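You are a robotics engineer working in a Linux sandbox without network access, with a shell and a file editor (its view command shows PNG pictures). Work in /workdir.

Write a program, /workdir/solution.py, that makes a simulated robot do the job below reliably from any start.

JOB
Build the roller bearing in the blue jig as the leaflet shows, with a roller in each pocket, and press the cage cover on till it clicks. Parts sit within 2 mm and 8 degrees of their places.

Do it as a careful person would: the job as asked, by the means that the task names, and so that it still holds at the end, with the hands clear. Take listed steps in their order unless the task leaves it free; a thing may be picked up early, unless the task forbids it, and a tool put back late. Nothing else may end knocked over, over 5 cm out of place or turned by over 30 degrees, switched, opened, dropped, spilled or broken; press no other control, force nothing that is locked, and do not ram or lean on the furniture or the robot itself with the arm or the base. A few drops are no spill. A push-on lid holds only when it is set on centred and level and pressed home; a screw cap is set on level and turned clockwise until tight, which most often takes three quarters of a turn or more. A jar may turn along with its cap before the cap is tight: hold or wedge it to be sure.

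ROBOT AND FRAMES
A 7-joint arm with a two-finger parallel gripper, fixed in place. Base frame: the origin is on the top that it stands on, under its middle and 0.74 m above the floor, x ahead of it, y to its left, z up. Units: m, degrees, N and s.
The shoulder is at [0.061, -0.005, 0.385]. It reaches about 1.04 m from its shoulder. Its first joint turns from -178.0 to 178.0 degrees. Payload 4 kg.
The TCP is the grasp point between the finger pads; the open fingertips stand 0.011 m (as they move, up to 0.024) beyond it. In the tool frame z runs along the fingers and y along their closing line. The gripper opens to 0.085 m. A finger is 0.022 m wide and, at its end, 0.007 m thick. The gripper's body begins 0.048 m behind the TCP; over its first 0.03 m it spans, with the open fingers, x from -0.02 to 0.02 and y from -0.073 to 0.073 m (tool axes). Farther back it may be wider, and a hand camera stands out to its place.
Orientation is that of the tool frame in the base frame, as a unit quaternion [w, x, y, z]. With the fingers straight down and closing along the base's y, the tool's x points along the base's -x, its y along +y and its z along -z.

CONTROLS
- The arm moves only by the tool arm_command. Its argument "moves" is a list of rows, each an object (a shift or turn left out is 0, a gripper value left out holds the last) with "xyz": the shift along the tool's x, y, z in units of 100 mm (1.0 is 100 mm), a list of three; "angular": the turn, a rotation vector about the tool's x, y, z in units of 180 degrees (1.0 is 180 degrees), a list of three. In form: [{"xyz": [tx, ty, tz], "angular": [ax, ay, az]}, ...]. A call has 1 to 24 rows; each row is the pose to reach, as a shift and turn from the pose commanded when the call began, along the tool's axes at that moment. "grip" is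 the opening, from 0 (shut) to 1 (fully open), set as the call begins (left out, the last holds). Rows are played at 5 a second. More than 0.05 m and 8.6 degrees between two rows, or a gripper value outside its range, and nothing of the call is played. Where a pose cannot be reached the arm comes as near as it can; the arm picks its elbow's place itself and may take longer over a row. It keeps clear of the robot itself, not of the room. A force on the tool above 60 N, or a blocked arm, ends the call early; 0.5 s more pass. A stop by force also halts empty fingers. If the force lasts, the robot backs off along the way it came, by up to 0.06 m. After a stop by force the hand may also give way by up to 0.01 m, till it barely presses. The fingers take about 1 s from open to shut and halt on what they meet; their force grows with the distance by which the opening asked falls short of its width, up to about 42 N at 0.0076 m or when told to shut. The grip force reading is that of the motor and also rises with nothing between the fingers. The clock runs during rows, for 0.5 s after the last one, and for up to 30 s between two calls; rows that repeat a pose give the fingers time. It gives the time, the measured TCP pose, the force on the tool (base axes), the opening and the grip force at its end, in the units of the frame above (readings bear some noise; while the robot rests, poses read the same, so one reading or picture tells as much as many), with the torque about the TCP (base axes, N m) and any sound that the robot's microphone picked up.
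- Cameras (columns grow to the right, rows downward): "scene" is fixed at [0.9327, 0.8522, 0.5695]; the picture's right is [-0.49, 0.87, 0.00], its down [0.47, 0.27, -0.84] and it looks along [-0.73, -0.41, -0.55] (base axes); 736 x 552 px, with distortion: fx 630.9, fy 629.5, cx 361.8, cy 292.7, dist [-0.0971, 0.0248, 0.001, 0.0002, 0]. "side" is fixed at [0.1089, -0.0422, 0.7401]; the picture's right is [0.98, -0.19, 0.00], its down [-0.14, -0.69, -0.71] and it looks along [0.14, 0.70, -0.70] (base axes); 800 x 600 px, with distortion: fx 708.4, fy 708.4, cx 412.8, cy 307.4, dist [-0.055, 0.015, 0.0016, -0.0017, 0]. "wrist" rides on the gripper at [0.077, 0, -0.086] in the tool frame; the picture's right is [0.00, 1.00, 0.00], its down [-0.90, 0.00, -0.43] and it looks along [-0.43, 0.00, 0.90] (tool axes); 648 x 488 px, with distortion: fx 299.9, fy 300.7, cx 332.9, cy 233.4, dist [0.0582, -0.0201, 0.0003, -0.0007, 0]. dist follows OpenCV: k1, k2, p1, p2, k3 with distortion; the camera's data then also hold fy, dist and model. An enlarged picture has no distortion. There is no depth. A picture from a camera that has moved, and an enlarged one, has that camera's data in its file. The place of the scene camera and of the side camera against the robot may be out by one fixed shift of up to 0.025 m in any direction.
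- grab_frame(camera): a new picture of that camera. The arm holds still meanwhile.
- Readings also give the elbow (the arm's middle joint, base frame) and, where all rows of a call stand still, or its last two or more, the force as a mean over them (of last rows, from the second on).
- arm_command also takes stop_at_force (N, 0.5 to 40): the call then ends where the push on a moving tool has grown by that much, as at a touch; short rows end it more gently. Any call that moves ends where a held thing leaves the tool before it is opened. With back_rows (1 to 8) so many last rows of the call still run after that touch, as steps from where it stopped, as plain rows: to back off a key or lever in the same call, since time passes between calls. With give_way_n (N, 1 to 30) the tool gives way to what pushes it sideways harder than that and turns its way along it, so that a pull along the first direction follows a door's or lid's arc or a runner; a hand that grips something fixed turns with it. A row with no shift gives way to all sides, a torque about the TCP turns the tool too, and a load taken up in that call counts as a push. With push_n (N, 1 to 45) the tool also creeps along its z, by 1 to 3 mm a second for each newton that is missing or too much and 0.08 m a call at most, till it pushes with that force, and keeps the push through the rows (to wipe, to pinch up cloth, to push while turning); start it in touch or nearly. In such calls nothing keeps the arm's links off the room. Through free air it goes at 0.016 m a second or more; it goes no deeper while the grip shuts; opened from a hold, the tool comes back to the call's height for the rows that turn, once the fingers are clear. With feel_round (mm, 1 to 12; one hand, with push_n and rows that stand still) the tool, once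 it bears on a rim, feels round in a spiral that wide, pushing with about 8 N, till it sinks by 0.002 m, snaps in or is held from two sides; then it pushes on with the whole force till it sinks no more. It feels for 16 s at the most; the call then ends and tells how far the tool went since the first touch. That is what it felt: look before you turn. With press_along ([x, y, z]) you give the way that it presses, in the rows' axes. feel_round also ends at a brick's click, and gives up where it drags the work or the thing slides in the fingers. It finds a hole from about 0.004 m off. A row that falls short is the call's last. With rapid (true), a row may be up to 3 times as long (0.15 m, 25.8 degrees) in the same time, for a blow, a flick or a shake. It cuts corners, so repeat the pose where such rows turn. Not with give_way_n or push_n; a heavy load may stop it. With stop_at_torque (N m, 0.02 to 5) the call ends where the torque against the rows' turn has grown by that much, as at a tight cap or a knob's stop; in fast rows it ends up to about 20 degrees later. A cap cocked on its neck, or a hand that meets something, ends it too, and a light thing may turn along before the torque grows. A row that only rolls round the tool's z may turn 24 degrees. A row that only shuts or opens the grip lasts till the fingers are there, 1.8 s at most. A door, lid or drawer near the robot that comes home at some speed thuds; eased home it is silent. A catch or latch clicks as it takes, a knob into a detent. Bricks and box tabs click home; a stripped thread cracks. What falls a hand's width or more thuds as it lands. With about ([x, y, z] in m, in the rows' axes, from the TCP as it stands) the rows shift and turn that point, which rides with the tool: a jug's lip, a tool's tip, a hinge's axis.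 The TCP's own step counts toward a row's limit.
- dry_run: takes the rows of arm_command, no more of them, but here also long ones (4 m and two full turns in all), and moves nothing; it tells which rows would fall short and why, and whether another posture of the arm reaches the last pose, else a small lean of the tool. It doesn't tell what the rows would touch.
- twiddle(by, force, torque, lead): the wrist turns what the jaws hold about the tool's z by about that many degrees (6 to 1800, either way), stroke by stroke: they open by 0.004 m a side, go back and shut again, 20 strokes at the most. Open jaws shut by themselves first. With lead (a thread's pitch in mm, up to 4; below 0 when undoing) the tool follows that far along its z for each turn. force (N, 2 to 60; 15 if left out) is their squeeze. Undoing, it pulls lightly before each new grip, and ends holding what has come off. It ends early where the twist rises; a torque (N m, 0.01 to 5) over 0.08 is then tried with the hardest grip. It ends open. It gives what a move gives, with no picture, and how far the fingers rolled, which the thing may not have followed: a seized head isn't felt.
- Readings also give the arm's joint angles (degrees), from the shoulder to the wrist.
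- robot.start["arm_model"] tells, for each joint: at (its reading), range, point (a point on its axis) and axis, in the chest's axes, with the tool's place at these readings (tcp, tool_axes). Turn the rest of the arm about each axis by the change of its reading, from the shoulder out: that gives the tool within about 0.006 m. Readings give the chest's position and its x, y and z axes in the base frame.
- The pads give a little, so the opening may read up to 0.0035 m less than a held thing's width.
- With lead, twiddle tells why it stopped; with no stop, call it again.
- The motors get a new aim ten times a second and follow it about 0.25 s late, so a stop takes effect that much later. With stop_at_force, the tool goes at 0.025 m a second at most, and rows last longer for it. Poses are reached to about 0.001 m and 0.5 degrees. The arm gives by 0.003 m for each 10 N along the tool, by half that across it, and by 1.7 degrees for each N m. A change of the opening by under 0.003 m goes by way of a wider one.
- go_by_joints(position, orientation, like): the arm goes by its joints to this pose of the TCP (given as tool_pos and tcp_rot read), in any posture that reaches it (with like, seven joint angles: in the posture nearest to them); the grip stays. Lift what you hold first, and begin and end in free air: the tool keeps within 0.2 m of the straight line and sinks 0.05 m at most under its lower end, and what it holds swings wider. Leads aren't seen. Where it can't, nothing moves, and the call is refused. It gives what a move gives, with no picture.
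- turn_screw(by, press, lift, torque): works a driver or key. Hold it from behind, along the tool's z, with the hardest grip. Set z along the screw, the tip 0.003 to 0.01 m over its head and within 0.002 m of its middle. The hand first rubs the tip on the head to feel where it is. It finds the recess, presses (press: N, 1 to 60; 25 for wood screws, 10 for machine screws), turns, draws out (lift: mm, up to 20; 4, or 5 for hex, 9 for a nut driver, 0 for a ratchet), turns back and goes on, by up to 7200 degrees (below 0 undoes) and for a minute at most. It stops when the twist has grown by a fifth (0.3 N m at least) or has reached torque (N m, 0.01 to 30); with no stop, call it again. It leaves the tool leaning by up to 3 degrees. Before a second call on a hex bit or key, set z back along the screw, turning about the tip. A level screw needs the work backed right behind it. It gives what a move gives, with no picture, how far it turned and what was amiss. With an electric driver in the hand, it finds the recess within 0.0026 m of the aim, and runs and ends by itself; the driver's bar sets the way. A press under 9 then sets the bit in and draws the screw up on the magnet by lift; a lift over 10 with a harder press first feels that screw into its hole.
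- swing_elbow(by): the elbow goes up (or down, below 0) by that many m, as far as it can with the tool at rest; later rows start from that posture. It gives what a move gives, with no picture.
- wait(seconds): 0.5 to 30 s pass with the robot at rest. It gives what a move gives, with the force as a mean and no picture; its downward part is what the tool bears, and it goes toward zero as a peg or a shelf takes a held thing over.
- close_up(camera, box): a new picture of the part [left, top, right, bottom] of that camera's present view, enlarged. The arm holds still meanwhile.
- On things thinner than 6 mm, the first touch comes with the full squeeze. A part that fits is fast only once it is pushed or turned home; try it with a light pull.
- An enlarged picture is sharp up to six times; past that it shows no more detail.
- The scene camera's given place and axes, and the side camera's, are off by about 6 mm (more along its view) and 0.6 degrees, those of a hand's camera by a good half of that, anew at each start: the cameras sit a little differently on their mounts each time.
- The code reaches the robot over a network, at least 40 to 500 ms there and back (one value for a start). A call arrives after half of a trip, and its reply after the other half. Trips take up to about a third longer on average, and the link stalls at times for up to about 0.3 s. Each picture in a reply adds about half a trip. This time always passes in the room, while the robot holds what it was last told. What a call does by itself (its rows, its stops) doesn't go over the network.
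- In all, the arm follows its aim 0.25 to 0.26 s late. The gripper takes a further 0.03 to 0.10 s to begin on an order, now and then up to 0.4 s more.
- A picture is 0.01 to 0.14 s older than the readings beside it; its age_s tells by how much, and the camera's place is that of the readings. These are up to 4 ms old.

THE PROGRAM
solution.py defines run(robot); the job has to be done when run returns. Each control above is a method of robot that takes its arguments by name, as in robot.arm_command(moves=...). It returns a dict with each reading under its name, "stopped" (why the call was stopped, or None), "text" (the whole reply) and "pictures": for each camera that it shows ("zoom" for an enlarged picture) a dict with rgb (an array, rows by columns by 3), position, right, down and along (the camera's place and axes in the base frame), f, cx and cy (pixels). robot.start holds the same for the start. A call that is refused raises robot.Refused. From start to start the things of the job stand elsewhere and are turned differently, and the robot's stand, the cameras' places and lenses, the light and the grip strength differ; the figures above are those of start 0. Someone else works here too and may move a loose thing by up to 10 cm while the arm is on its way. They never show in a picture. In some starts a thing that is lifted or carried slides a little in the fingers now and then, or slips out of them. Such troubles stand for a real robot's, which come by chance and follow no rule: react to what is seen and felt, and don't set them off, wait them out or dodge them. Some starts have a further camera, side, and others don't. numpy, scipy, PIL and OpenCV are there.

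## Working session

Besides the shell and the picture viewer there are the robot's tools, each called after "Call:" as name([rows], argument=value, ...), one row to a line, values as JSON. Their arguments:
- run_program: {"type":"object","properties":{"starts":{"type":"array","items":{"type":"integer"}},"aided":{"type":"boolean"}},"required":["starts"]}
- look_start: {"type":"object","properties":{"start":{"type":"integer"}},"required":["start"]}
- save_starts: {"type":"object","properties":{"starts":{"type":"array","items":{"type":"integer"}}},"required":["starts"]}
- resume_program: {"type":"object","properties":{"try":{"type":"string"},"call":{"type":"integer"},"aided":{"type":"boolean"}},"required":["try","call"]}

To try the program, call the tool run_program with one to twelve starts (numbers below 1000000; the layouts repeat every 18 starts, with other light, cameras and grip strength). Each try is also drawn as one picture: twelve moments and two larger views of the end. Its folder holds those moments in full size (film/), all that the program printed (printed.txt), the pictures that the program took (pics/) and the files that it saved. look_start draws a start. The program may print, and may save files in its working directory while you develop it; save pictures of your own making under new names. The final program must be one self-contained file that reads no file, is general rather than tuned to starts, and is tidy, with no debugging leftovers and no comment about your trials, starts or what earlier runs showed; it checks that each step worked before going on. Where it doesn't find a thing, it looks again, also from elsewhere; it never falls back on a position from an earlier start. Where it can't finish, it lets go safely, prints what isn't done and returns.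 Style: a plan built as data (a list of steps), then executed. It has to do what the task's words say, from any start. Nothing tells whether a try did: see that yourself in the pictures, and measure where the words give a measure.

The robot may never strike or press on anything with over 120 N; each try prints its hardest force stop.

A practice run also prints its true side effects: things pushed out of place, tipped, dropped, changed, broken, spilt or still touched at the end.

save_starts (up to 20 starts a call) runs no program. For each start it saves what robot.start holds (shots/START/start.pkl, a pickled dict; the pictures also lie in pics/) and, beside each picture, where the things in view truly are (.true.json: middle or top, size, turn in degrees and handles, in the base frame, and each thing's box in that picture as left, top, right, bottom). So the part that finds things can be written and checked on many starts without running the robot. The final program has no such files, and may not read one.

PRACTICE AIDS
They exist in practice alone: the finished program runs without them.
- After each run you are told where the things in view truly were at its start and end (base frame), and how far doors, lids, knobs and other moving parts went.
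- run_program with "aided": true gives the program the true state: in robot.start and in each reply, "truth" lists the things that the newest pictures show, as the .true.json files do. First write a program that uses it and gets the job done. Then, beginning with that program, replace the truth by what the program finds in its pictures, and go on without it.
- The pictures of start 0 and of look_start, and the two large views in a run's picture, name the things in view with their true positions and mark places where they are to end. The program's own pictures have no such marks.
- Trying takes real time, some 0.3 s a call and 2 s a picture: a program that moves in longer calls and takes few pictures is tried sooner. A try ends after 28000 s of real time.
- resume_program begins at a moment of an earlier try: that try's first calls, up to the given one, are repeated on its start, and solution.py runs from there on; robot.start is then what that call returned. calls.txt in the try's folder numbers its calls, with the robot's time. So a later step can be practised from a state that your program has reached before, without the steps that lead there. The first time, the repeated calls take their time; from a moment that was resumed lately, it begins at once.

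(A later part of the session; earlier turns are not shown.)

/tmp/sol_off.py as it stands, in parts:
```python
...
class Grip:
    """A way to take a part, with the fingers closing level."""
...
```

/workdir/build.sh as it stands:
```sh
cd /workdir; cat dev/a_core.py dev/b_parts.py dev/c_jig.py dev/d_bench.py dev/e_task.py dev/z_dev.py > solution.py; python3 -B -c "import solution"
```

Call:
run_program(starts=[2,3], aided=true)

```text
start 2: the program ran to its end; ended at 975 s after 658 calls; force stops 0; side effects: none; picture: runs/009_start2/film.png
truly, at the start (base frame, m): outer ring middle [0.627, 0.338, 0.014], turned 70.0 degrees; brass cage middle [0.335, 0.101, 0.012], turned -57.0 degrees; steel roller middle [0.448, 0.251, 0.018], turned -108.0 degrees; steel roller middle [0.473, 0.335, 0.01], turned 77.0 degrees; steel roller middle [0.474, 0.166, 0.018], turned -107.0 degrees; steel roller middle [0.512, 0.31, 0.01], turned 124.0 degrees; steel roller middle [0.443, 0.32, 0.01], turned -76.0 degrees; steel roller middle [0.411, 0.36, 0.01], turned -128.0 degrees; steel roller middle [0.663, 0.121, 0.01], turned 102.0 degrees; steel roller middle [0.611, 0.137, 0.01], turned 38.0 degrees; inner ring middle [0.375, 0.267, 0.017], turned 13.0 degrees; bronze cage cover middle [0.883, 0.156, 0.017], turned -16.0 degrees
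truly, at the end (base frame, m): outer ring middle [0.5, 0.217, 0.034], turned 77.0 degrees; brass cage middle [0.345, 0.134, 0.029], turned 26.0 degrees; steel roller middle [0.448, 0.251, 0.018], turned -108.0 degrees; steel roller middle [0.473, 0.335, 0.01], turned 77.0 degrees; steel roller middle [0.474, 0.166, 0.018], turned -107.0 degrees; steel roller middle [0.512, 0.31, 0.01], turned 124.0 degrees; steel roller middle [0.443, 0.32, 0.01], turned -76.0 degrees; steel roller middle [0.411, 0.36, 0.01], turned -128.0 degrees; steel roller middle [0.663, 0.121, 0.01], turned 102.0 degrees; steel roller middle [0.611, 0.137, 0.01], turned 38.0 degrees; inner ring middle [0.5, 0.217, 0.037], turned -16.0 degrees; bronze cage cover middle [0.5, 0.217, 0.023], turned -33.0 degrees; drilled beech board middle [0.71, 0.212, 0.008], turned 0.0 degrees; leaflet middle [0.45, 0.516, 0.133], turned -1.0 degrees
set the cage in the outer ring: no cage was found
set the cage in the outer ring: no cage was found
lay the cover on the cage: the fingers met something beside the cage cover
lay the cover on the cage: the cage cover does not sit in its place
press the cover on till it clicks: stopped in row 3: the held thing left the tool
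press the cover on till it clicks: stopped in row 3: the held thing left the tool

start 3: the program ran to its end; ended at 888 s after 628 calls; force stops 0; side effects: none; picture: runs/009_start3/film.png
truly, at the start (base frame, m): outer ring middle [0.168, -0.326, 0.014], turned -104.0 degrees; brass cage middle [0.305, -0.363, 0.012], turned -115.0 degrees; steel roller middle [0.628, -0.328, 0.01], turned -96.0 degrees; steel roller middle [0.571, -0.164, 0.01], turned -97.0 degrees; steel roller middle [0.48, -0.186, 0.01], turned 9.0 degrees; steel roller middle [0.29, -0.211, 0.018], turned 67.0 degrees; steel roller middle [0.427, -0.356, 0.01], turned -26.0 degrees; steel roller middle [0.586, -0.105, 0.01], turned -25.0 degrees; steel roller middle [0.779, -0.222, 0.01], turned -83.0 degrees; steel roller middle [0.434, -0.288, 0.01], turned -156.0 degrees; inner ring middle [0.208, -0.076, 0.017], turned 29.0 degrees; bronze cage cover middle [0.727, -0.175, 0.017], turned -2.0 degrees
truly, at the end (base frame, m): outer ring middle [0.173, -0.334, 0.04], turned -116.0 degrees; brass cage middle [0.286, -0.361, 0.029], turned -147.0 degrees; steel roller middle [0.628, -0.328, 0.01], turned -96.0 degrees; steel roller middle [0.571, -0.164, 0.01], turned -97.0 degrees; steel roller middle [0.48, -0.186, 0.01], turned 9.0 degrees; steel roller middle [0.29, -0.211, 0.018], turned 67.0 degrees; steel roller middle [0.427, -0.356, 0.01], turned -26.0 degrees; steel roller middle [0.586, -0.105, 0.01], turned -25.0 degrees; steel roller middle [0.779, -0.222, 0.01], turned -83.0 degrees; steel roller middle [0.434, -0.288, 0.01], turned -156.0 degrees; inner ring middle [0.35, -0.233, 0.037], turned 159.0 degrees; bronze cage cover middle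 [0.35, -0.233, 0.023], turned 42.0 degrees; drilled beech board middle [0.562, -0.25, 0.008], turned -4.0 degrees; leaflet middle [0.348, 0.134, 0.133], turned 11.0 degrees
set the outer ring in the jig: no outer ring was found
set the outer ring in the jig: no outer ring was found
set the cage in the outer ring: no cage was found
set the cage in the outer ring: no cage was found
lay the cover on the cage: the cage cover does not sit in its place
lay the cover on the cage: no cage cover was found
press the cover on till it clicks: stopped in row 3: the held thing left the tool
press the cover on till it clicks: stopped in row 3: the held thing left the tool
```

```bash
cd /workdir; cat > sq.sh <<'E'
sed 's/Grip(cost=([0-9.e-]*), //; s/\(\.[0-9][0-9][0-9]\)[0-9]*/\1/g; s/; the commanded pose is now the measured one//; s/  */ /g' | cut -c1-${1:-170}
E
for s in 2 3; do grep "examined\|TROUBLE\|STEP\|held\|Error\|inspect\|press\|leaning" runs/009_start$s/debug.txt | sed 's/held .*\] </held </' | sh sq.sh 130; done
```

```text
[84|v27] examined <cage [334.57 100.97 11.85] tilt 0.0 yaw 33.4 m 0.97 err [-0.4 -0. -0.1] tyaw 33.0>
[97|v30] held <cage [343.68 135.82 66.61] lying -63.7 yaw 0.2 m 0.69 err [-0.3 0.8 -0.4] tyaw 26.0 ttilt 90>
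[108|v32] leaning <cage [343.46 125.22 11.44] tilt 13.7 yaw 0.2 m 0.19 err [ -1.5 -8.8 -17.6] tyaw 26.0 ttilt 91>
[108|v32] examined <cage [346.9 132.03 28.95] lying 116.3 yaw 26.3 m 0.45 err [ 1.9 -2. -0.1] tyaw 26.0 ttilt 91>
[114|v34] examined <outer ring [627.34 337.89 13.58] tilt 0.0 m 1.00 err [ 0.3 -0.1 -0.4]>
[128|v37] held <outer ring [599.88 344.86 77.83] lying -57.3 m 0.90 err [-0.1 0.9 -1.2] ttilt 90>
[139|v39] leaning <outer ring [596.39 343.25 27.39] tilt 25.0 m 0.15 err [ -1.6 -0.7 -12.6] ttilt 90>
[139|v39] examined <outer ring [598.35 343.72 39.63] lying 123.3 m 0.72 err [ 0.4 -0.3 -0.4] ttilt 90>
[152|v42] held <outer ring [600.32 345.14 51.69] tilt 2.3 m 0.39 err [ 0.3 0.1 -1.3]>
[163|v44] examined <outer ring [599.77 343.75 13.29] tilt 0.0 m 1.00 err [-0.2 -0.2 -0.7]>
[169|v46] examined <inner ring [374.97 266.61 16.29] tilt 0.0 m 1.00 err [-0. -0.4 -0.7]>
[182|v49] held <inner ring [358.7 210.39 56.54] lying 35.9 m 0.93 err [-0.3 0.4 -0.5] ttilt 90>
[193|v51] leaning <inner ring [362.43 207.7 19.08] lying -134.2 m 0.22 err [ 3.4 -5.3 0.1] ttilt 90>
[193|v51] examined <inner ring [359.08 213.2 18.84] lying 35.8 m 0.69 err [ 0.1 0.2 -0.2] ttilt 90>
[200|v53] examined <cage cover [882.77 155.96 16.9 ] tilt 0.0 m 0.79 err [-0.2 -0. -0.1]>
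[237|v63] STEP find the parts 0
[289|v79] STEP set the outer ring in the jig 0
[295|v81] examined <outer ring [599.79 343.82 13.83] tilt 0.0 m 1.00 err [-0.2 -0.2 -0.2]>
[308|v84] held <outer ring [498.99 219.06 52.72] tilt 0.2 m 0.90 err [-0. 0.1 -0.3]>
[322|v86] inspect <outer ring [499.7 216.51 33.29] tilt 0.3 m 0.95 err [-0.3 -0.5 -0.7]> [-0.3 -0.32 -0.71] -0.48
[322|v86] STEP set the cage in the outer ring 0
[328|v88] leaning <cage [347.99 127.33 24.06] tilt 31.0 yaw 44.9 m 0.21 err [ 3. -6.7 -4.9] tyaw 26.0 ttilt 91>
[328|v88] examined <cage [346.27 133.15 29. ] lying 119.7 yaw 29.7 m 0.23 err [ 1.3 -0.8 0. ] tyaw 26.0 ttilt 91>
[328|v88] TROUBLE no cage was found
[328|v88] STEP set the cage in the outer ring 1
[387|v106] leaning <cage [877.03 567.52 20.99] tilt 23.2 yaw 15.0 m 0.15 err [532. 433.5 -8. ] tyaw 26.0 ttilt 91>
[387|v106] examined <cage [888.02 578.71 29.1 ] lying -174.3 yaw 5.7 m 0.23 err [543. 444.7 0.1] tyaw 26.0 ttilt 91>
[393|v108] leaning <cage [344.38 133.5 20.85] tilt 19.2 yaw 45.0 m 0.17 err [-0.6 -0.5 -8.2] tyaw 26.0 ttilt 91>
[393|v108] examined <cage [345.62 133.94 28.8 ] lying 117.0 yaw 27.0 m 0.34 err [ 0.6 -0.1 -0.2] tyaw 26.0 ttilt 91>
[393|v108] TROUBLE no cage was found
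[393|v108] STEP set the inner ring between the rollers 0
[399|v110] leaning <inner ring [358.83 213.45 16.72] lying 34.6 m 0.26 err [-0.2 0.4 -2.3] ttilt 90>
[399|v110] examined <inner ring [358.95 213.35 18.34] lying 35.9 m 0.66 err [-0.1 0.3 -0.7] ttilt 90>
[412|v113] held <inner ring [360.55 240.98 55.66] tilt 0.3 m 0.89 err [ 0.5 -0. -0.3]>
[424|v115] examined <inner ring [358.79 239.67 15.84] tilt 0.0 m 1.00 err [-0.2 -0.3 -1.2]>
[437|v118] held <inner ring [502.09 216.69 78.63] tilt 0.2 m 0.98 err [ 0.1 -0.3 -0.4]>
[451|v120] inspect <inner ring [499.68 216.87 35.79] tilt 0.5 m 0.98 err [-0.3 -0.1 -1.2]> [-0.33 0.04 -0.71] -0.55
[451|v120] STEP lay the cover on the cage 0
[458|v122] examined <cage cover [883.55 155.84 17.06] tilt 0.0 m 0.80 err [-0.5 -0.2 0.1]>
[468|v123] TROUBLE the fingers met something beside the cage cover
[468|v123] STEP lay the cover on the cage 1
[528|v141] examined <cage cover [883.47 155.77 16.69] tilt 0.0 m 0.84 err [-0.5 -0.2 -0.3]>
[545|v144] held <cage cover [500.03 218.12 72.03] tilt 1.3 m 0.66 err [1. 0.1 1. ]>
[558|v146] inspect <cage cover [505.21 216.89 45.38] tilt 3.0 m 0.24 err [ 5.2 -0.1 22.4]> [ 5.21 0.06 -1.62] -0.10
[562|v146] pressed 8 -2.50 []
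[571|v148] inspect <cage cover [505.31 216.96 45.45] tilt 2.2 m 0.25 err [ 5.3 -0. 22.5]> [ 5.3 0.13 -1.55] -0.46
[571|v148] TROUBLE the cage cover does not sit in its place
[571|v148] STEP press the cover on till it clicks 0
[576|v148] pressed 15 -0.25 []
[584|v148] pressed 30 -0.45 []
[586|v148] reply: ['stopped in row 3: the held thing left the tool'] [0.499, 0.217, 0.083] [1.0, 1.4, 0.3]
[586|v148] TROUBLE stopped in row 3: the held thing left the tool
[586|v148] STEP press the cover on till it clicks 1
[645|v164] pressed 15 -0.25 []
[652|v164] pressed 30 -0.55 []
[654|v164] reply: ['stopped in row 3: the held thing left the tool'] [0.500, 0.217, 0.082] [-0.2, 0.8, 1.0]
[654|v164] TROUBLE stopped in row 3: the held thing left the tool
[654|v164] STEP take the hand clear 0
[83|v27] examined <cage [ 305.43 -362.75 11.94] tilt 0.0 yaw 19.9 m 0.93 err [ 0.4 0.3 -0.1] tyaw 20.0>
[96|v30] held <cage [ 283.16 -358.4 67.34] lying -57.0 yaw 32.9 m 0.89 err [-0.8 0.6 -0.7] tyaw 33.0 ttilt 90>
[107|v32] leaning <cage [ 284.14 -363.23 14.12] tilt 7.8 yaw 15.0 m 0.20 err [ -1.9 -2.2 -14.9] tyaw 33.0 ttilt 91>
[107|v32] examined <cage [ 286.55 -362.09 29.04] lying -58.9 yaw 31.1 m 0.35 err [ 0.6 -1.1 0. ] tyaw 33.0 ttilt 91>
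[113|v34] examined <outer ring [ 167.52 -326.35 13.83] tilt 0.0 m 0.99 err [-0.5 -0.4 -0.2]>
[126|v37] held <outer ring [ 165.78 -330.99 77.14] lying 154.3 m 0.06 err [-0.2 0. 1.1] ttilt 103>
[137|v39] leaning <outer ring [ 168.79 -324.98 22.88] tilt 11.2 m 0.14 err [ -4.2 9. -17.1] ttilt 90>
[137|v39] examined <outer ring [ 174.42 -334.94 39.91] lying 155.0 m 0.24 err [ 1.4 -0.9 -0.1] ttilt 90>
[143|v40] TROUBLE the outer ring is no longer where it was
[151|v42] examined <inner ring [208.29 -76.7 16.35] tilt 0.0 m 0.92 err [ 0.3 -0.7 -0.6]>
[165|v45] held <inner ring [405.78 -91.93 56.44] lying -149.3 m 0.96 err [-0.2 -0.9 -0.6] ttilt 90>
[176|v47] examined <inner ring [407.69 -91.14 18.37] lying 30.8 m 0.77 err [ 0.7 -0.1 -0.6] ttilt 90>
[182|v49] examined <cage cover [ 726.88 -175.72 16.46] tilt 0.0 m 0.93 err [-0.1 -0.7 -0.5]>
[216|v59] STEP find the parts 0
[266|v75] STEP set the outer ring in the jig 0
[266|v75] TROUBLE no outer ring was found
[266|v75] STEP set the outer ring in the jig 1
[316|v91] TROUBLE no outer ring was found
[316|v91] STEP set the cage in the outer ring 0
[322|v93] leaning <cage [802.76 107.62 24.73] tilt 31.1 yaw 31.2 m 0.11 err [516.8 468.6 -4.3] tyaw 33.0 ttilt 91>
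[322|v93] examined <cage [822.63 103.54 29.09] lying 4.4 yaw 4.4 m 0.12 err [536.6 464.5 0.1] tyaw 33.0 ttilt 91>
[322|v93] TROUBLE no cage was found
[322|v93] STEP set the cage in the outer ring 1
[372|v109] TROUBLE no cage was found
[372|v109] STEP set the inner ring between the rollers 0
[378|v111] examined <inner ring [407.66 -90.92 18.37] lying 30.8 m 0.77 err [ 0.7 0.1 -0.6] ttilt 90>
[391|v114] held <inner ring [435.86 -90.1 54.74] tilt 0.1 m 0.99 err [-0.1 -0.1 -0.3] ttilt 180>
[402|v116] examined <inner ring [435.77 -90.27 16.04] tilt 0.0 m 0.98 err [-0.2 -0.3 -1. ] ttilt 180>
[416|v119] held <inner ring [ 351.79 -232.28 55.33] tilt 0.3 m 0.98 err [-0.2 -0.3 -0.7] ttilt 180>
[429|v121] inspect <inner ring [ 349.37 -233.05 35.66] tilt 0.3 m 0.98> [-0.45 0.07 -0.84] -0.73
[429|v121] STEP lay the cover on the cage 0
[436|v123] examined <cage cover [ 726.47 -174.63 16.47] tilt 0.0 m 0.92>
[450|v126] held <cage cover [ 350.67 -233.3 70.37] tilt 0.3 m 0.90>
[463|v128] inspect <cage cover [ 350.79 -231.78 46.65] tilt 1.0 m 0.24 err [ 0.8 2.2 23.6]> [ 0.97 1.34 -0.35] 0.15
[468|v128] pressed 8 -24.30 []
[477|v130] inspect <cage cover [ 347.37 -233.37 46.67] tilt 3.4 m 0.28 err [-2.6 -0.4 23.7]> [-2.46 -0.26 -0.33] 1.41
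[477|v130] TROUBLE the cage cover does not sit in its place
[477|v130] STEP lay the cover on the cage 1
[534|v148] inspect <cage cover [ 347.21 -233.3 46.43] tilt 2.9 m 0.27 err [-2.8 -0.3 23.4]> [-2.62 -0.19 -0.57] 0.91
[534|v148] TROUBLE no cage cover was found
[534|v148] STEP press the cover on till it clicks 0
[539|v148] pressed 15 -0.85 []
[546|v148] pressed 30 -0.75 []
[548|v148] reply: ['stopped in row 3: the held thing left the tool'] [0.351, -0.232, 0.083] [-0.3, -0.5, -0.2]
[548|v148] TROUBLE stopped in row 3: the held thing left the tool
[548|v148] STEP press the cover on till it clicks 1
[607|v164] pressed 15 -0.25 []
[614|v164] pressed 30 -0.75 []
[615|v164] reply: ['stopped in row 1: the held thing left the tool'] [0.349, -0.232, 0.076] [0.1, -0.1, 0.8]
[622|v164] pressed 45 -1.25 []
[624|v164] reply: ['stopped in row 3: the held thing left the tool'] [0.350, -0.233, 0.083] [0.2, 0.3, 0.9]
[624|v164] TROUBLE stopped in row 3: the held thing left the tool
[624|v164] STEP take the hand clear 0
```

```bash
cd /workdir && sh build.sh && wc -l dev/*.py solution.py && cat dev/a_core.py
```

```text
   346 dev/a_core.py
   328 dev/b_parts.py
    85 dev/c_jig.py
   216 dev/d_bench.py
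    31 dev/e1.py
    36 dev/e2.py
    40 dev/e3.py
   431 dev/e_task.py
    19 dev/ld.py
    47 dev/lib0.py
     8 dev/mont.py
    32 dev/off.py
    58 dev/z_dev.py
  1464 solution.py
  3141 total
"""Builds the roller bearing in the blue jig: outer ring, cage, eight rollers, inner ring, cover.

The hand camera is calibrated on the jig. Each part is then found, measured from close by, gripped,
measured again in the fingers, lowered into its place under a force guard and checked there.
Lengths are in metres and angles in radians.
"""
from dataclasses import dataclass, replace
from itertools import combinations, product
from typing import Callable

import cv2
import numpy as np
from scipy import ndimage
from scipy.optimize import least_squares
from scipy.spatial import cKDTree
from scipy.spatial.transform import Rotation

MM = 0.001
DEG = np.pi / 180
X, Y, Z = np.eye(3)


class Trouble(Exception):
    """An attempt did not work out."""


# ---------------------------------------------------------------- geometry

def norm(v):
    return np.linalg.norm(v, axis=-1)


def unit(v):
    return v / np.maximum(norm(v), 1e-12)[..., None]


def wrap(angle, period=2 * np.pi):
    return (angle + period / 2) % period - period / 2


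def heading(angle):
    """The level unit vector (or vectors) at this angle."""
    return np.stack([np.cos(angle), np.sin(angle), np.zeros(np.shape(angle))], -1)


def bearing_of(v):
    return np.arctan2(v[..., 1], v[..., 0])


def at_height(point, z):
    return np.array([point[0], point[1], z])


def apart(a, b):
    """Distance as seen from above."""
    return norm((a - b)[..., :2])


def turn(vector):
    return Rotation.from_rotvec(vector).as_matrix()


def swing(a, b):
    """The smallest rotation vector that takes the unit vector a to b."""
    axis = np.cross(a, b)
    return unit(axis) * np.arctan2(norm(axis), a @ b)


def tool_axes(yaw, tilt=0.0):
    """Fingers down and the camera towards yaw; tilt swings the fingertips that way."""
    return turn(yaw * Z) @ turn(-tilt * Y) @ np.diag([1.0, -1.0, -1.0])


def lean_and_yaw(axes):
    lean = swing(-Z, axes[:, 2])
    return lean, bearing_of(turn(-lean) @ axes[:, 0])


# ---------------------------------------------------------------- the arm

FULL_OPENING = 85 * MM
FINGER_HALF_WIDTH = 11 * MM
GAP = 9 * MM    # how much wider than a part the fingers open


def fingertip(opening):
    """How far the fingertips stand beyond the TCP: they ride on a parallelogram linkage."""
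    return np.sqrt((57.5 * MM) ** 2 - (opening / 2 - 5.5 * MM) ** 2) - 33.1 * MM


def hand_boxes(opening):
    """The hand as boxes (lowest corner, highest corner) in the tool frame; the fingers come first."""
    pad, tip = opening / 2 / MM, fingertip(opening) / MM
    finger = [((-11, pad, tip - 16), (11, pad + 7.5, tip)),
              ((-11, pad, tip - 38), (11, pad + 15, tip - 16)),
              ((-20, max(pad - 12, 0), -78), (20, min(pad + 45, 73), tip - 38))]
    boxes = []
    for (x0, y0, z0), (x1, y1, z1) in finger:
        boxes += [((x0, y0, z0), (x1, y1, z1)), ((x0, -y1, z0), (x1, -y0, z1))]
    boxes += [((-22, -45, -78), (22, 45, -48)),
              ((-42, -45, -150), (42, 45, -78)),
              ((-60, -22, -135), (-30, 22, -82)),
              ((65, -16, -122), (103, 16, -80)),
              ((40, -48, -185), (88, 48, -135)),
              ((-48, -48, -350), (48, 48, -150))]
    return np.array(boxes) * MM


def lowest_point(boxes, position, axes):
    """The height of the boxes' lowest corner at this tool pose."""
    return position[2] + (boxes * axes[2]).min(1).sum(1).min()


class Arm:
    """Moves the tool to poses in the base frame and keeps the latest readings."""

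    def __init__(self, robot):
        self.robot = robot
        model = robot.start["arm_model"]
        chest = np.array(robot.start["chest position"])
        shoulder, elbow, wrist = (np.array(model["point"][i]) for i in (1, 3, 5))
        self.shoulder = chest + shoulder @ np.array(robot.start["chest axes"])
        self.hand_length = norm(wrist - model["tcp"])
        upper, lower = norm(elbow - shoulder), norm(wrist - elbow)
        bends = np.array([model["range"][3][1] - 5, model["range"][3][0] + 16]) * DEG
        self.span = np.sqrt(upper ** 2 + lower ** 2 + 2 * upper * lower * np.cos(bends))
        self.sounds = []
        self.read(robot.start)
        self.aim, self.aim_axes = self.position, self.axes

    def read(self, reply):
        w, x, y, z = reply["tcp_rot"]
        self.position = np.array(reply["tool_pos"])
        self.axes = Rotation.from_quat([x, y, z, w]).as_matrix()
        self.opening = reply["grip_width"]
        self.reply = reply
        if "heard" in reply:
            self.sounds.append(str(reply["heard"]))
        return reply

    def azimuth(self, point):
        return bearing_of(point - self.shoulder)

    def overreach(self, point, axes):
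        """How much too far from the shoulder (below zero: too near) the wrist would be."""
        distance = norm(point - self.hand_length * axes[:, 2] - self.shoulder)
        return distance - np.clip(distance, *self.span)

    def roll(self, point, axes):
        """About what the last joint reads at this pose."""
        return wrap(lean_and_yaw(axes)[1] - self.azimuth(point))

    def reaches(self, point, axes):
        return self.overreach(point, axes) == 0 and abs(self.roll(point, axes)) < 140 * DEG

    def leaned(self, point, axes, ahead=0.0):
        """The pose with `point` so far ahead of the TCP, leaned no more than the reach demands."""
        outward = np.cross(heading(self.azimuth(point)), Z)
        for _ in range(70):
            excess = self.overreach(point - ahead * axes[:, 2], axes)
            if excess == 0:
                break
            axes = turn(np.sign(excess) * DEG * outward) @ axes
        return point - ahead * axes[:, 2], axes

    def rows(self, poses):
        back = self.aim_axes.T
        return [{"xyz": (back @ (point - self.aim) * 10).tolist(),
                 "angular": (Rotation.from_matrix(back @ axes).as_rotvec() / np.pi).tolist()}
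                for point, axes in poses]

    def can_follow(self, goals):
        """Asks the robot whether it could go through these poses from above."""
        above = self.leaned(at_height(goals[0][0], max(goals[0][0][2], self.aim[2])), goals[0][1])
        poses = self.path([above], 0.1)[::-3][::-1] + goals
        return "every row is in reach" in self.robot.dry_run(moves=self.rows(poses[-24:]))["text"]

    def path(self, goals, step):
        """Poses along straight lines through the goals, never rolling through the wrist's stop."""
        point, axes = self.aim, self.aim_axes
        joint = self.reply["joint angles"][6] * DEG
        roll = joint + wrap(self.roll(point, axes) - joint)
        poses = []
        for goal, goal_axes in goals:
            (lean, yaw), (goal_lean, _) = lean_and_yaw(axes), lean_and_yaw(goal_axes)
            goal_roll = self.roll(goal, goal_axes)
            spin = goal_roll - roll + wrap(self.azimuth(goal) - self.azimuth(point))
            count = int(max(norm(goal - point) / step, abs(spin) / (8 * DEG))) + 1
            for count in range(count, 150, 2):
                leg = [self.leaned(point + t * (goal - point),
                                   turn(lean + t * (goal_lean - lean)) @ tool_axes(yaw + t * spin))
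                       for t in np.arange(1, count) / count] + [(goal, goal_axes)]
                turns = Rotation.from_matrix([axes] + [a for _, a in leg])
                if (turns[1:] * turns[:-1].inv()).magnitude().max() < 8.4 * DEG:
                    break
            else:
                raise Trouble("the pose is out of reach")
            poses += leg
            point, axes, roll = goal, goal_axes, goal_roll
        return poses

    def play(self, poses, **options):
        """Plays the poses; tells whether all were played."""
        for first in range(0, len(poses), 24):
            chunk = poses[first:first + 24]
            reply = self.read(self.robot.arm_command(moves=self.rows(chunk), **options))
            self.aim, self.aim_axes = chunk[-1]
            if reply["stopped"] or "push_n" in options:
                self.aim, self.aim_axes = self.position, self.axes
                return not reply["stopped"]
        return True

    def settle(self, gain):
        """Lets the arm come to rest. The commanded pose is not reported, so the readings correct its estimate."""
        for _ in range(6):
            before = self.position
            self.read(self.robot.wait(seconds=0.5))
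            if norm(self.position - before) < MM:
                break
        slant = Rotation.from_matrix(self.axes @ self.aim_axes.T).as_rotvec()
        self.aim = self.aim + gain * (self.position - self.aim)
        self.aim_axes = turn(gain * slant) @ self.aim_axes

    def move(self, *goals, step=45 * MM, opening=None, exact=True):
        """Goes through free air."""
        options = {} if opening is None else {"grip": min(opening / FULL_OPENING, 1.0)}
        way = norm(goals[-1][0] - self.aim)
        if not self.play(self.path(goals, step), **options):
            raise Trouble(self.reply["stopped"].split(";")[0])
        self.settle(np.clip(0.2 + 4 * way, 0.3, 0.85))
        if norm(self.position - goals[-1][0]) > 8 * MM:
            debug("SHORT", self.position, goals[-1][0])
            self.aim, self.aim_axes = self.position, self.axes
            if exact:
                raise Trouble("the arm fell short of its pose")

    def travel(self, point, axes, height, **options):
        """Goes to the pose, crossing the bench with the TCP no lower than `height`."""
        goals = [(point, axes)]
        if point[2] < height - 5 * MM:
            goals.insert(0, self.leaned(at_height(point, height), axes))
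        if self.aim[2] < height - 5 * MM:
            goals.insert(0, self.leaned(at_height(self.aim, height), self.aim_axes))
        self.move(*goals, **options)

    def feel(self, point, step=1.5 * MM, force=4.0):
        """Goes slowly to the point and stops at a touch; tells whether the way was free."""
        count = int(norm(point - self.aim) / step) + 1
        line = np.linspace(self.aim, point, count + 1)[1:]
        return self.play([(p, self.aim_axes) for p in line], stop_at_force=force)

    def push_down(self, force, **options):
        """Bears down with this force where the hand is."""
        self.play([(self.aim, self.aim_axes)] * 8, push_n=force, **options)

    def back_off(self, way):
        """Draws the hand back along its fingers."""
        self.move(self.leaned(self.aim - way * self.aim_axes[:, 2], self.aim_axes), step=10 * MM, exact=False)

    def grip(self, opening):
        self.read(self.robot.arm_command(moves=[{"xyz": [0, 0, 0]}], grip=min(opening / FULL_OPENING, 1.0)))


# ---------------------------------------------------------------- cameras

class View:
    """A picture without distortion, the pose of its camera, and which pixels show the room."""

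    def __init__(self, picture, position=None, axes=None):
        self.position = np.array(picture["position"]) if position is None else position
        self.axes = camera_axes(picture) if axes is None else axes
        self.focal = np.array([picture["f"], picture.get("fy", picture["f"])])
        self.centre = np.array([picture["cx"], picture["cy"]])
        self.rgb = np.asarray(picture["rgb"], np.float32)
        self.valid = np.ones(self.rgb.shape[:2], np.float32)
        if picture.get("dist") is not None:
            matrix = np.vstack([np.column_stack([np.diag(self.focal), self.centre]), Z])
            self.rgb, self.valid = (cv2.undistort(image, matrix, np.array(picture["dist"], float))
                                    for image in (self.rgb, self.valid))

    def project(self, points):
        local = (points - self.position) @ self.axes
        return local[..., :2] / np.maximum(local[..., 2:], MM) * self.focal + self.centre

    def rays(self, pixels):
        flat = (pixels - self.centre) / self.focal
        return unit(flat @ self.axes[:, :2].T + self.axes[:, 2])

    def on_plane(self, pixels, z):
        rays = self.rays(pixels)
        return self.position + rays * (z - self.position[2]) / np.minimum(rays[..., 2:], -0.01)

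    def pixel_size(self, point):
        return (point - self.position) @ self.axes[:, 2] / self.focal[0]

    def hide(self, corners):
        """Marks what lies behind the hull of these points as not seen."""
        pixels = np.clip(self.project(corners), -2e4, 2e4).astype(np.int32)
        cv2.fillConvexPoly(self.valid, cv2.convexHull(pixels), 0)

    def sample(self, points):
        """The colours at a two-dimensional array of points, and which of the points are seen."""
        pixels = np.clip(self.project(points), -9, 9999).astype(np.float32)
        colours = cv2.remap(self.rgb, pixels, None, cv2.INTER_LINEAR, borderMode=cv2.BORDER_REPLICATE)
        return colours, cv2.remap(self.valid, pixels, None, cv2.INTER_LINEAR) > 0.99


def camera_axes(picture):
    return Rotation.from_matrix(np.column_stack([picture[k] for k in ("right", "down", "along")])).as_matrix()


def level_grid(centre, half, step):
    """A level square of points round the centre; columns run along x and rows along y."""
    line = np.arange(-round(half / step), round(half / step) + 1) * step
    return centre + line[None, :, None] * X + line[:, None, None] * Y


class HandCamera:
    """The wrist camera, placed by the tool's readings and its own mount."""

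    def __init__(self, arm):
        self.arm = arm
        self.lens = arm.robot.start["pictures"]["wrist"]
        self.offset = (self.lens["position"] - arm.position) @ arm.axes
        self.mount = arm.axes.T @ camera_axes(self.lens)

    def placed(self, picture):
        arm = self.arm
        view = View(picture, arm.position + arm.axes @ self.offset, arm.axes @ self.mount)
        for low, high in hand_boxes(arm.opening)[:7]:
            corners = np.array(list(product(*zip(low - 0.7 * MM, high + 0.7 * MM))))
            view.hide(arm.position + corners @ arm.axes.T)
        return view

    def whole(self):
        return self.placed(self.arm.robot.grab_frame(camera="wrist")["pictures"]["wrist"])

    def close_up(self, point, radius):
        """An enlarged picture of what lies within the radius of the point."""
        view = self.placed(self.lens)
        size = np.array(view.valid.shape[::-1])
        half = size * np.clip(radius / view.pixel_size(point) / size[1], 1 / 12, 0.49)
        middle = np.clip(view.project(point), half, size - half)
        box = [int(v) for v in (*(middle - half), *(middle + half))]
        return self.placed(self.arm.robot.close_up(camera="wrist", box=box)["pictures"]["zoom"])
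```

```bash
cd /workdir && cat dev/b_parts.py
```

```text
# ---------------------------------------------------------------- the parts and how they look

@dataclass(frozen=True)
class Kind:
    name: str
    radius: float
    height: float
    face: tuple = ()         # inner and outer radius of a round part's flat top
    seat: float = 0.0        # height of its foot in the finished bearing
    bite: float = 0.0        # how far down from its top the fingers hold it
    sink: float = 0.0        # how far it may sink into its seat after the fingers let go
    tint: tuple = (1, 0, 0)  # mix of log red, green and blue in which its top stands out
    back: tuple = ()         # the radii of its flat underside, if it has a wrong way up
    sides: tuple = ()        # length and width of a rectangular thing


OUTER_RING = Kind("outer ring", 39.8 * MM, 28 * MM, face=(34.1 * MM, 38.85 * MM), back=(30.4 * MM, 38.85 * MM),
                  seat=20 * MM, bite=16 * MM, sink=0.5 * MM, tint=(0, 0.3, 0.7))
CAGE = Kind("cage", 29.1 * MM, 24 * MM, face=(22.45 * MM, 29.1 * MM), back=(20.1 * MM, 28.6 * MM),
            seat=20 * MM, bite=7 * MM, sink=13 * MM, tint=(0.3, 1.2, -1.2))
ROLLER = Kind("roller", 7 * MM, 20 * MM, face=(0, 6.08 * MM),
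              seat=24 * MM, bite=8 * MM, sink=15 * MM, tint=(0.2, 0.3, 0.5))
INNER_RING = Kind("inner ring", 18.6 * MM, 33 * MM, face=(13.4 * MM, 16.85 * MM),
                  seat=20 * MM, bite=9 * MM, sink=8 * MM, tint=(0, 0.3, 0.7))
COVER = Kind("cage cover", 29.1 * MM, 6 * MM, face=(20.15 * MM, 28.65 * MM),
             seat=44 * MM, bite=5 * MM, sink=5 * MM, tint=(3.5, -3, 0))
JIG = Kind("jig", 90 * MM, 8 * MM, sides=(146 * MM, 106 * MM))
BOARD = Kind("drilled board", 102 * MM, 16 * MM, sides=(179 * MM, 95 * MM))
BLOCK = Kind("ribbed block", 50 * MM, 6 * MM, sides=(80 * MM, 60 * MM))
RIBS = Kind("ribs of the block", 35 * MM, 14 * MM, sides=(38 * MM, 60 * MM))
NEST = Kind("nest of the jig", 50 * MM, 25 * MM)
BOLT = Kind("bolt of the jig", 6.5 * MM, 13 * MM)
POCKETS = 8
POCKET_ANGLE = 2 * np.pi / POCKETS
PITCH_RADIUS = 25.85 * MM
POCKET_RADIUS = 7.3 * MM
CHAMFER = 0.9 * MM
# How far a pose may be off along (mm) and about (degrees) three axes.
RESTING = (2, 2, 0.2, 0, 0, 5)
GRIPPED = (0.4, 0.4, 1.5, 2, 2, 2)
FREE = (3, 3, 3, 6, 6, 6)
RECOGNISED = 0.45    # the least match of a part that is really there


@dataclass(eq=False)
class Part:
    """A part's middle and axes; its own z runs along its axis."""
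    kind: Kind
    centre: np.ndarray
    axes: np.ndarray
    match: float = 0.0

    @property
    def axis(self):
        return self.axes[:, 2]

    @property
    def lying(self):
        return abs(self.axis[2]) < 0.7

    @property
    def inverted(self):
        return bool(self.kind.back) and self.axis[2] <= -0.7

    @property
    def foot(self):
        return self.centre - self.axis * self.kind.height / 2

    @property
    def half_height(self):
        return abs(self.axis[2]) * self.kind.height / 2 + norm(self.axis[:2]) * self.kind.radius

    def place(self, points):
        """Takes points measured from its foot, along its axes, to the base frame."""
        return self.foot + points @ self.axes.T

    def beside(self, points):
        """How far the points are from its outline, seen from above; below zero inside."""
        if self.kind.sides:
            return (np.abs((points - self.centre) @ self.axes[:, :2]) - np.array(self.kind.sides) / 2).max(-1)
        return apart(points, self.centre) - (self.kind.height * 0.6 if self.lying else self.kind.radius)

    def carried(self, position, axes):
        """Takes it from the frame of this pose to the base frame."""
        return replace(self, centre=position + axes @ self.centre, axes=axes @ self.axes)

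    def relative_to(self, position, axes):
        return self.carried(-position @ axes, axes.T)


def standing(kind, foot, yaw=0.0):
    return Part(kind, foot + kind.height / 2 * Z, turn(yaw * Z))


def tipped(kind, ground, yaw, tilt, spin=0.0):
    """A part whose middle is over the ground point, with its top tipped towards yaw."""
    part = Part(kind, ground, turn(yaw * Z) @ turn(tilt * Y) @ turn(spin * Z))
    return replace(part, centre=ground + part.half_height * Z)


def spokes(count):
    return heading(np.arange(count) * 2 * np.pi / count)


def face_edges(kind, back=False):
    """Points, outward normals and tangents along the edges of the flat top or underside, in the part's frame."""
    if kind.sides:
        normals = np.repeat(spokes(4), 40, axis=0)
        tangents = np.cross(Z, normals)
        along = np.tile(np.linspace(-0.95, 0.95, 40), 4)[:, None]
        return (normals + along * tangents + Z) * [*kind.sides, kind.height] / 2, normals, tangents
    inner, outer = kind.back if back and kind.back else kind.face
    out = spokes(48 if kind is ROLLER else 192 if kind is CAGE else 96)
    points, normals = out * outer, out
    if inner:
        points, normals = np.vstack([points, out * inner]), np.vstack([out, -out])
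    if kind is CAGE and not back:
        pockets = PITCH_RADIUS * spokes(POCKETS)
        solid = norm(points[:, None] - pockets).min(1) > POCKET_RADIUS + 0.5 * MM
        walls = (pockets[:, None] + POCKET_RADIUS * spokes(48)).reshape(-1, 3)
        within = (norm(walls) > inner + 0.5 * MM) & (norm(walls) < outer - 0.5 * MM)
        points = np.vstack([points[solid], walls[within]])
        normals = np.vstack([normals[solid], -np.tile(spokes(48), (POCKETS, 1))[within]])
    return points + kind.height / (-2 if back else 2) * Z, normals, np.cross(Z, normals)


def mantle_edges(kind, eye):
    """The same round the piece of the part's mantle that is seen from the eye."""
    half = kind.height / 2 - CHAMFER
    spread = np.arccos(min(kind.radius / norm(eye[:2]), 1))
    arc = heading(bearing_of(eye) + spread * np.linspace(-0.9, 0.9, 20))
    line = np.linspace(-half, half, 20)[:, None] * Z
    edges = []
    for end in (-1, 1):
        side = heading(bearing_of(eye) + end * spread)
        outward = unit(np.cross(unit(eye), np.cross(Z, arc))) * end
        edges.append((kind.radius * arc + end * half * Z, outward, np.cross(Z, arc)))
        edges.append((kind.radius * side + line, np.tile(side, (20, 1)), np.tile(Z, (20, 1))))
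    return tuple(np.vstack(column) for column in zip(*edges))


def edges_of(part, view):
    """The edges by which the part is measured in this view, in the base frame."""
    eye = (view.position - part.centre) @ part.axes
    sets = [mantle_edges(part.kind, eye)] if part.lying else []
    if not part.lying or abs(unit(eye)[2]) > 0.35:
        sets.append(face_edges(part.kind, eye[2] < 0))
    points, normals, tangents = (np.vstack(column) @ part.axes.T for column in zip(*sets))
    return points + part.centre, normals, tangents


def stamp(offsets, weights, step):
    """A correlation kernel with the weights spread round these level offsets."""
    half = int(np.abs(offsets[:, :2]).max() / step) + 2
    kernel = np.zeros((2 * half + 1, 2 * half + 1), np.float32)
    cell, share = np.divmod(offsets[:, :2] / step + half, 1)
    for corner in product((0, 1), repeat=2):
        column, row = (cell + corner).astype(int).T
        np.add.at(kernel, (row, column), weights * np.prod(1 - np.abs(share - corner), 1) / len(offsets))
    return kernel


def correlate(images, offsets, weights, step):
    return sum(cv2.filter2D(image.astype(np.float32), -1, stamp(offsets, weight, step), borderType=cv2.BORDER_CONSTANT)
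               for image, weight in zip(images, weights))


def gradients(image):
    return cv2.Scharr(image, -1, 1, 0, scale=1 / 32), cv2.Scharr(image, -1, 0, 1, scale=1 / 32)


def tinted(colours, kind):
    return np.log(colours + 12) @ np.array(kind.tint, np.float32)


def edge_field(colours, kind):
    """The way in which the kind's tint falls off, of nearly unit length at any clear edge."""
    slope = np.array(gradients(tinted(colours, kind)))
    return -slope / (np.hypot(*slope) + 0.04)


def face_map(view, kind, grid, step):
    """How much the top of such a part shows at each point of the grid, and how much of it is in view."""
    colours, seen = view.sample(grid)
    offsets, normals, _ = face_edges(kind)
    return correlate(edge_field(colours, kind), offsets, normals.T, step), correlate([seen], offsets, [1], step)


def ring_map(view, kind, grid, step):
    """The same for a ring of the part's tint and size."""
    colours, seen = view.sample(grid)
    offsets = np.vstack([share * kind.radius * spokes(64) for share in (0.79, 0.93, 0.3, 1.37)])
    score = correlate([tinted(colours, kind)], offsets, [np.repeat([2, 2, -2, -2], 64)], step)
    return np.minimum(score, 1), correlate([seen], offsets, [1], step)


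def patch_map(view, kind, grid, step):
    """The same for any small patch that stands out from all round it, as a lying part does."""
    colours, seen = view.sample(grid)
    size = np.hypot(kind.radius, kind.height / 2)
    shade = tinted(colours, kind) if kind is CAGE else np.log(colours.min(2) + 12)
    shade = cv2.GaussianBlur(shade, (0, 0), 0.2 * size / step)
    width = int(1.5 * size / step) | 1
    score = cv2.morphologyEx(shade, cv2.MORPH_TOPHAT, cv2.getStructuringElement(cv2.MORPH_ELLIPSE, (width, width)))
    offsets = 1.4 * size * spokes(48)
    around = cv2.dilate(score, (stamp(offsets, 1, step) > 0).astype(np.uint8))
    return np.tanh(1.5 * (score - 0.5 * around)), correlate([seen], offsets, [1], step)


def peaks(views, scorer, kind, centre, half, step=1.5 * MM):
    """The places on a level square where the views together score best, as (score, point)."""
    grid = level_grid(centre, half, step).astype(np.float32)
    total, weights = np.zeros((2, *grid.shape[:2]))
    for view in views:
        coarse = view.sample(grid[::8, ::8])[1] & (unit(view.position - grid[::8, ::8])[..., 2] > 0.6)
        if coarse.any():
            window = tuple(slice(max(8 * i.min() - 8, 0), 8 * i.max() + 9) for i in np.nonzero(coarse))
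            score, seen = scorer(view, kind, grid[window], step)
            weight = (seen > 0.97) * unit(view.position - grid[window])[..., 2] ** 3
            total[window] += weight * score
            weights[window] += weight
    score = total / (weights + 0.4)
    best = (score == ndimage.maximum_filter(score, int(2 * kind.radius / step))) & (score > 0.1)
    return sorted(zip(score[best], grid[best].astype(float)), key=lambda peak: -peak[0])


def slide(views, guesses, reach, step=0.3 * MM):
    """Slides guesses that share one middle over a level square and returns the best match."""
    kind, centre = guesses[0].kind, guesses[0].centre
    level = centre[2] + abs(guesses[0].axis[2]) * kind.height / 2
    margin = 2 * MM + norm(guesses[0].axis[:2]) * kind.height
    grid = level_grid(at_height(centre, level), reach + kind.radius + margin, step)
    scores = np.zeros((len(guesses), *grid.shape[:2]))
    for view in views:
        colours, seen = view.sample(grid)
        gx, gy = gradients(np.log(cv2.GaussianBlur(colours, (0, 0), 0.8) + 12))
        xx, yy, xy = (gx * gx).sum(2), (gy * gy).sum(2), (gx * gy).sum(2)
        scale = seen / (xx + yy + 0.08 * np.sqrt(xx + yy) + 1e-5)
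        for score, guess in zip(scores, guesses):
            points, _, tangents = edges_of(guess, view)
            flat = view.on_plane(view.project(points), level)
            angle = 2 * bearing_of(view.on_plane(view.project(points + 0.1 * MM * tangents), level) - flat)
            score -= correlate([(xx - yy) * scale, 2 * xy * scale], flat - centre,
                               [np.cos(angle), np.sin(angle)], step) / len(views)
    scores[:, apart(grid, centre) > reach] = -1
    index, row, column = np.unravel_index(scores.argmax(), scores.shape)
    return replace(guesses[index], centre=at_height(grid[row, column], centre[2]), match=scores.max())


def nearest_edges(view, points, normals, window):
    """Along each normal: the way to the clearest edge within the window, its strength, and if it is in view."""
    step = min(0.5 * view.pixel_size(points.mean(0)), window / 4)
    ways = np.arange(-int(window / step) - 4, int(window / step) + 5) * step
    colours, seen = view.sample(points[:, None] + ways[:, None] * normals[:, None])
    slope = norm(ndimage.gaussian_filter1d(colours, 1.5, axis=1, order=1))
    slope *= view.pixel_size(points.mean(0)) / step / (colours.mean((1, 2))[:, None] + 25)
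    crest = (slope >= np.roll(slope, 1, 1)) & (slope > np.roll(slope, -1, 1)) & (np.abs(ways) <= window)
    best = np.clip((slope * crest * (1 - 0.5 * (ways / window) ** 2)).argmax(1), 1, len(ways) - 2)
    each = np.arange(len(points))
    before, peak, after = (slope[each, best + i] for i in (-1, 0, 1))
    between = np.clip((after - before) / np.maximum(4 * peak - 2 * before - 2 * after, 1e-9), -1, 1)
    return ways[best] + step * between, peak * crest[each, best], seen[each, best] & seen[:, len(ways) // 2]


def refine(views, part, slack, frame=np.eye(3), windows=(1.2, 0.8, 0.5, 0.4)):
    """Fits the part's pose to the edges in the views.

    `slack` is how far it may be off along (mm) and about (degrees) the frame's axes. The match is
    the share of its visible edges that are found where the pose has them.
    """
    slack = np.array(slack) * np.repeat([MM, DEG], 3)
    spent = np.zeros(6)
    for window in windows:
        slopes, misses, trust = [], [], []
        for view in views:
            points, normals, tangents = edges_of(part, view)
            way, strength, seen = nearest_edges(view, points, normals, window * MM)
            across = unit(np.cross(points - view.position, tangents))
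            slopes.append(np.hstack([across @ frame, np.cross(points - part.centre, across) @ frame])[seen] * slack)
            misses.append((way * np.sum(across * normals, 1))[seen])
            trust.append(np.clip((strength[seen] - 0.015) / 0.04, 0, 1))
        slopes, misses, trust = np.vstack(slopes), np.concatenate(misses), np.concatenate(trust)
        if len(misses) < 12:
            return replace(part, match=0.0)
        change = np.zeros(6)
        for spread in np.geomspace(window / 2, 0.07, 8) * MM:
            weight = trust / (1 + ((misses - slopes @ change) / spread) ** 2) / (0.2 * MM) ** 2
            change = np.linalg.solve(slopes.T * weight @ slopes + np.eye(6), slopes.T * weight @ misses - spent)
        spent += change
        shift, spin = (change * slack).reshape(2, 3) @ frame.T
        match = np.mean(trust * (np.abs(misses - slopes @ change) < 0.15 * MM))
        part = Part(part.kind, part.centre + shift, turn(spin) @ part.axes, match)
    return part



def measure(views, part, slack=RESTING, windows=(1.5, 0.8, 0.5, 0.4)):
    """Refines the pose in all views together; the match allows for each view being a little off."""
    part = refine(views, part, slack, windows=windows)
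    return replace(part, match=np.mean([refine([view], part, [0.3] * 6, windows=(0.6, 0.4)).match for view in views]))


def postures(kind, ground, tilt):
    """Guesses at a part that is tipped by so many degrees, in every direction."""
    yaws = range(0, 360, 6 if tilt == 90 else 30 if tilt < 15 else 15) if tilt % 180 else [0]
    spins = range(0, 45, 9 if tilt else 3) if kind is CAGE and tilt < 90 else [0]
    return [tipped(kind, ground, yaw * DEG, tilt * DEG, spin * DEG) for yaw, spin in product(yaws, spins)]


def recognise(views, kind, grounds, reach):
    """The best match for such a part near one of the ground points: upright, overturned or leaning."""
    def best(parts, count=1):
        return sorted(parts, key=lambda part: -part.match)[:count]

    def search(tilts, step):
        return best([slide(views, postures(kind, *case), reach, step) for case in product(grounds, tilts)], 5)

    found = []
    for tilts in ([0, 180] if kind.back else [0], [] if kind is COVER else [90]):
        found = best(found + [measure(views, part) for part in search(tilts, 0.3 * MM)])
        debug("level", tilts, found[0])
        if found[0].match > 0.75:
            return found[0]
    tilts = [6, 12, 18, 25, 32, 40] + ([174, 168, 162, 155] if kind.back else [] if kind is COVER else [55, 70, 82])
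    leaning = best(measure(views, part, FREE, (2.5, 1.5, 0.8, 0.5, 0.4)) for part in search(tilts, 0.7 * MM))[0]
    debug("leaning", leaning)
    return leaning if leaning.match > found[0].match + 0.2 else found[0]
```

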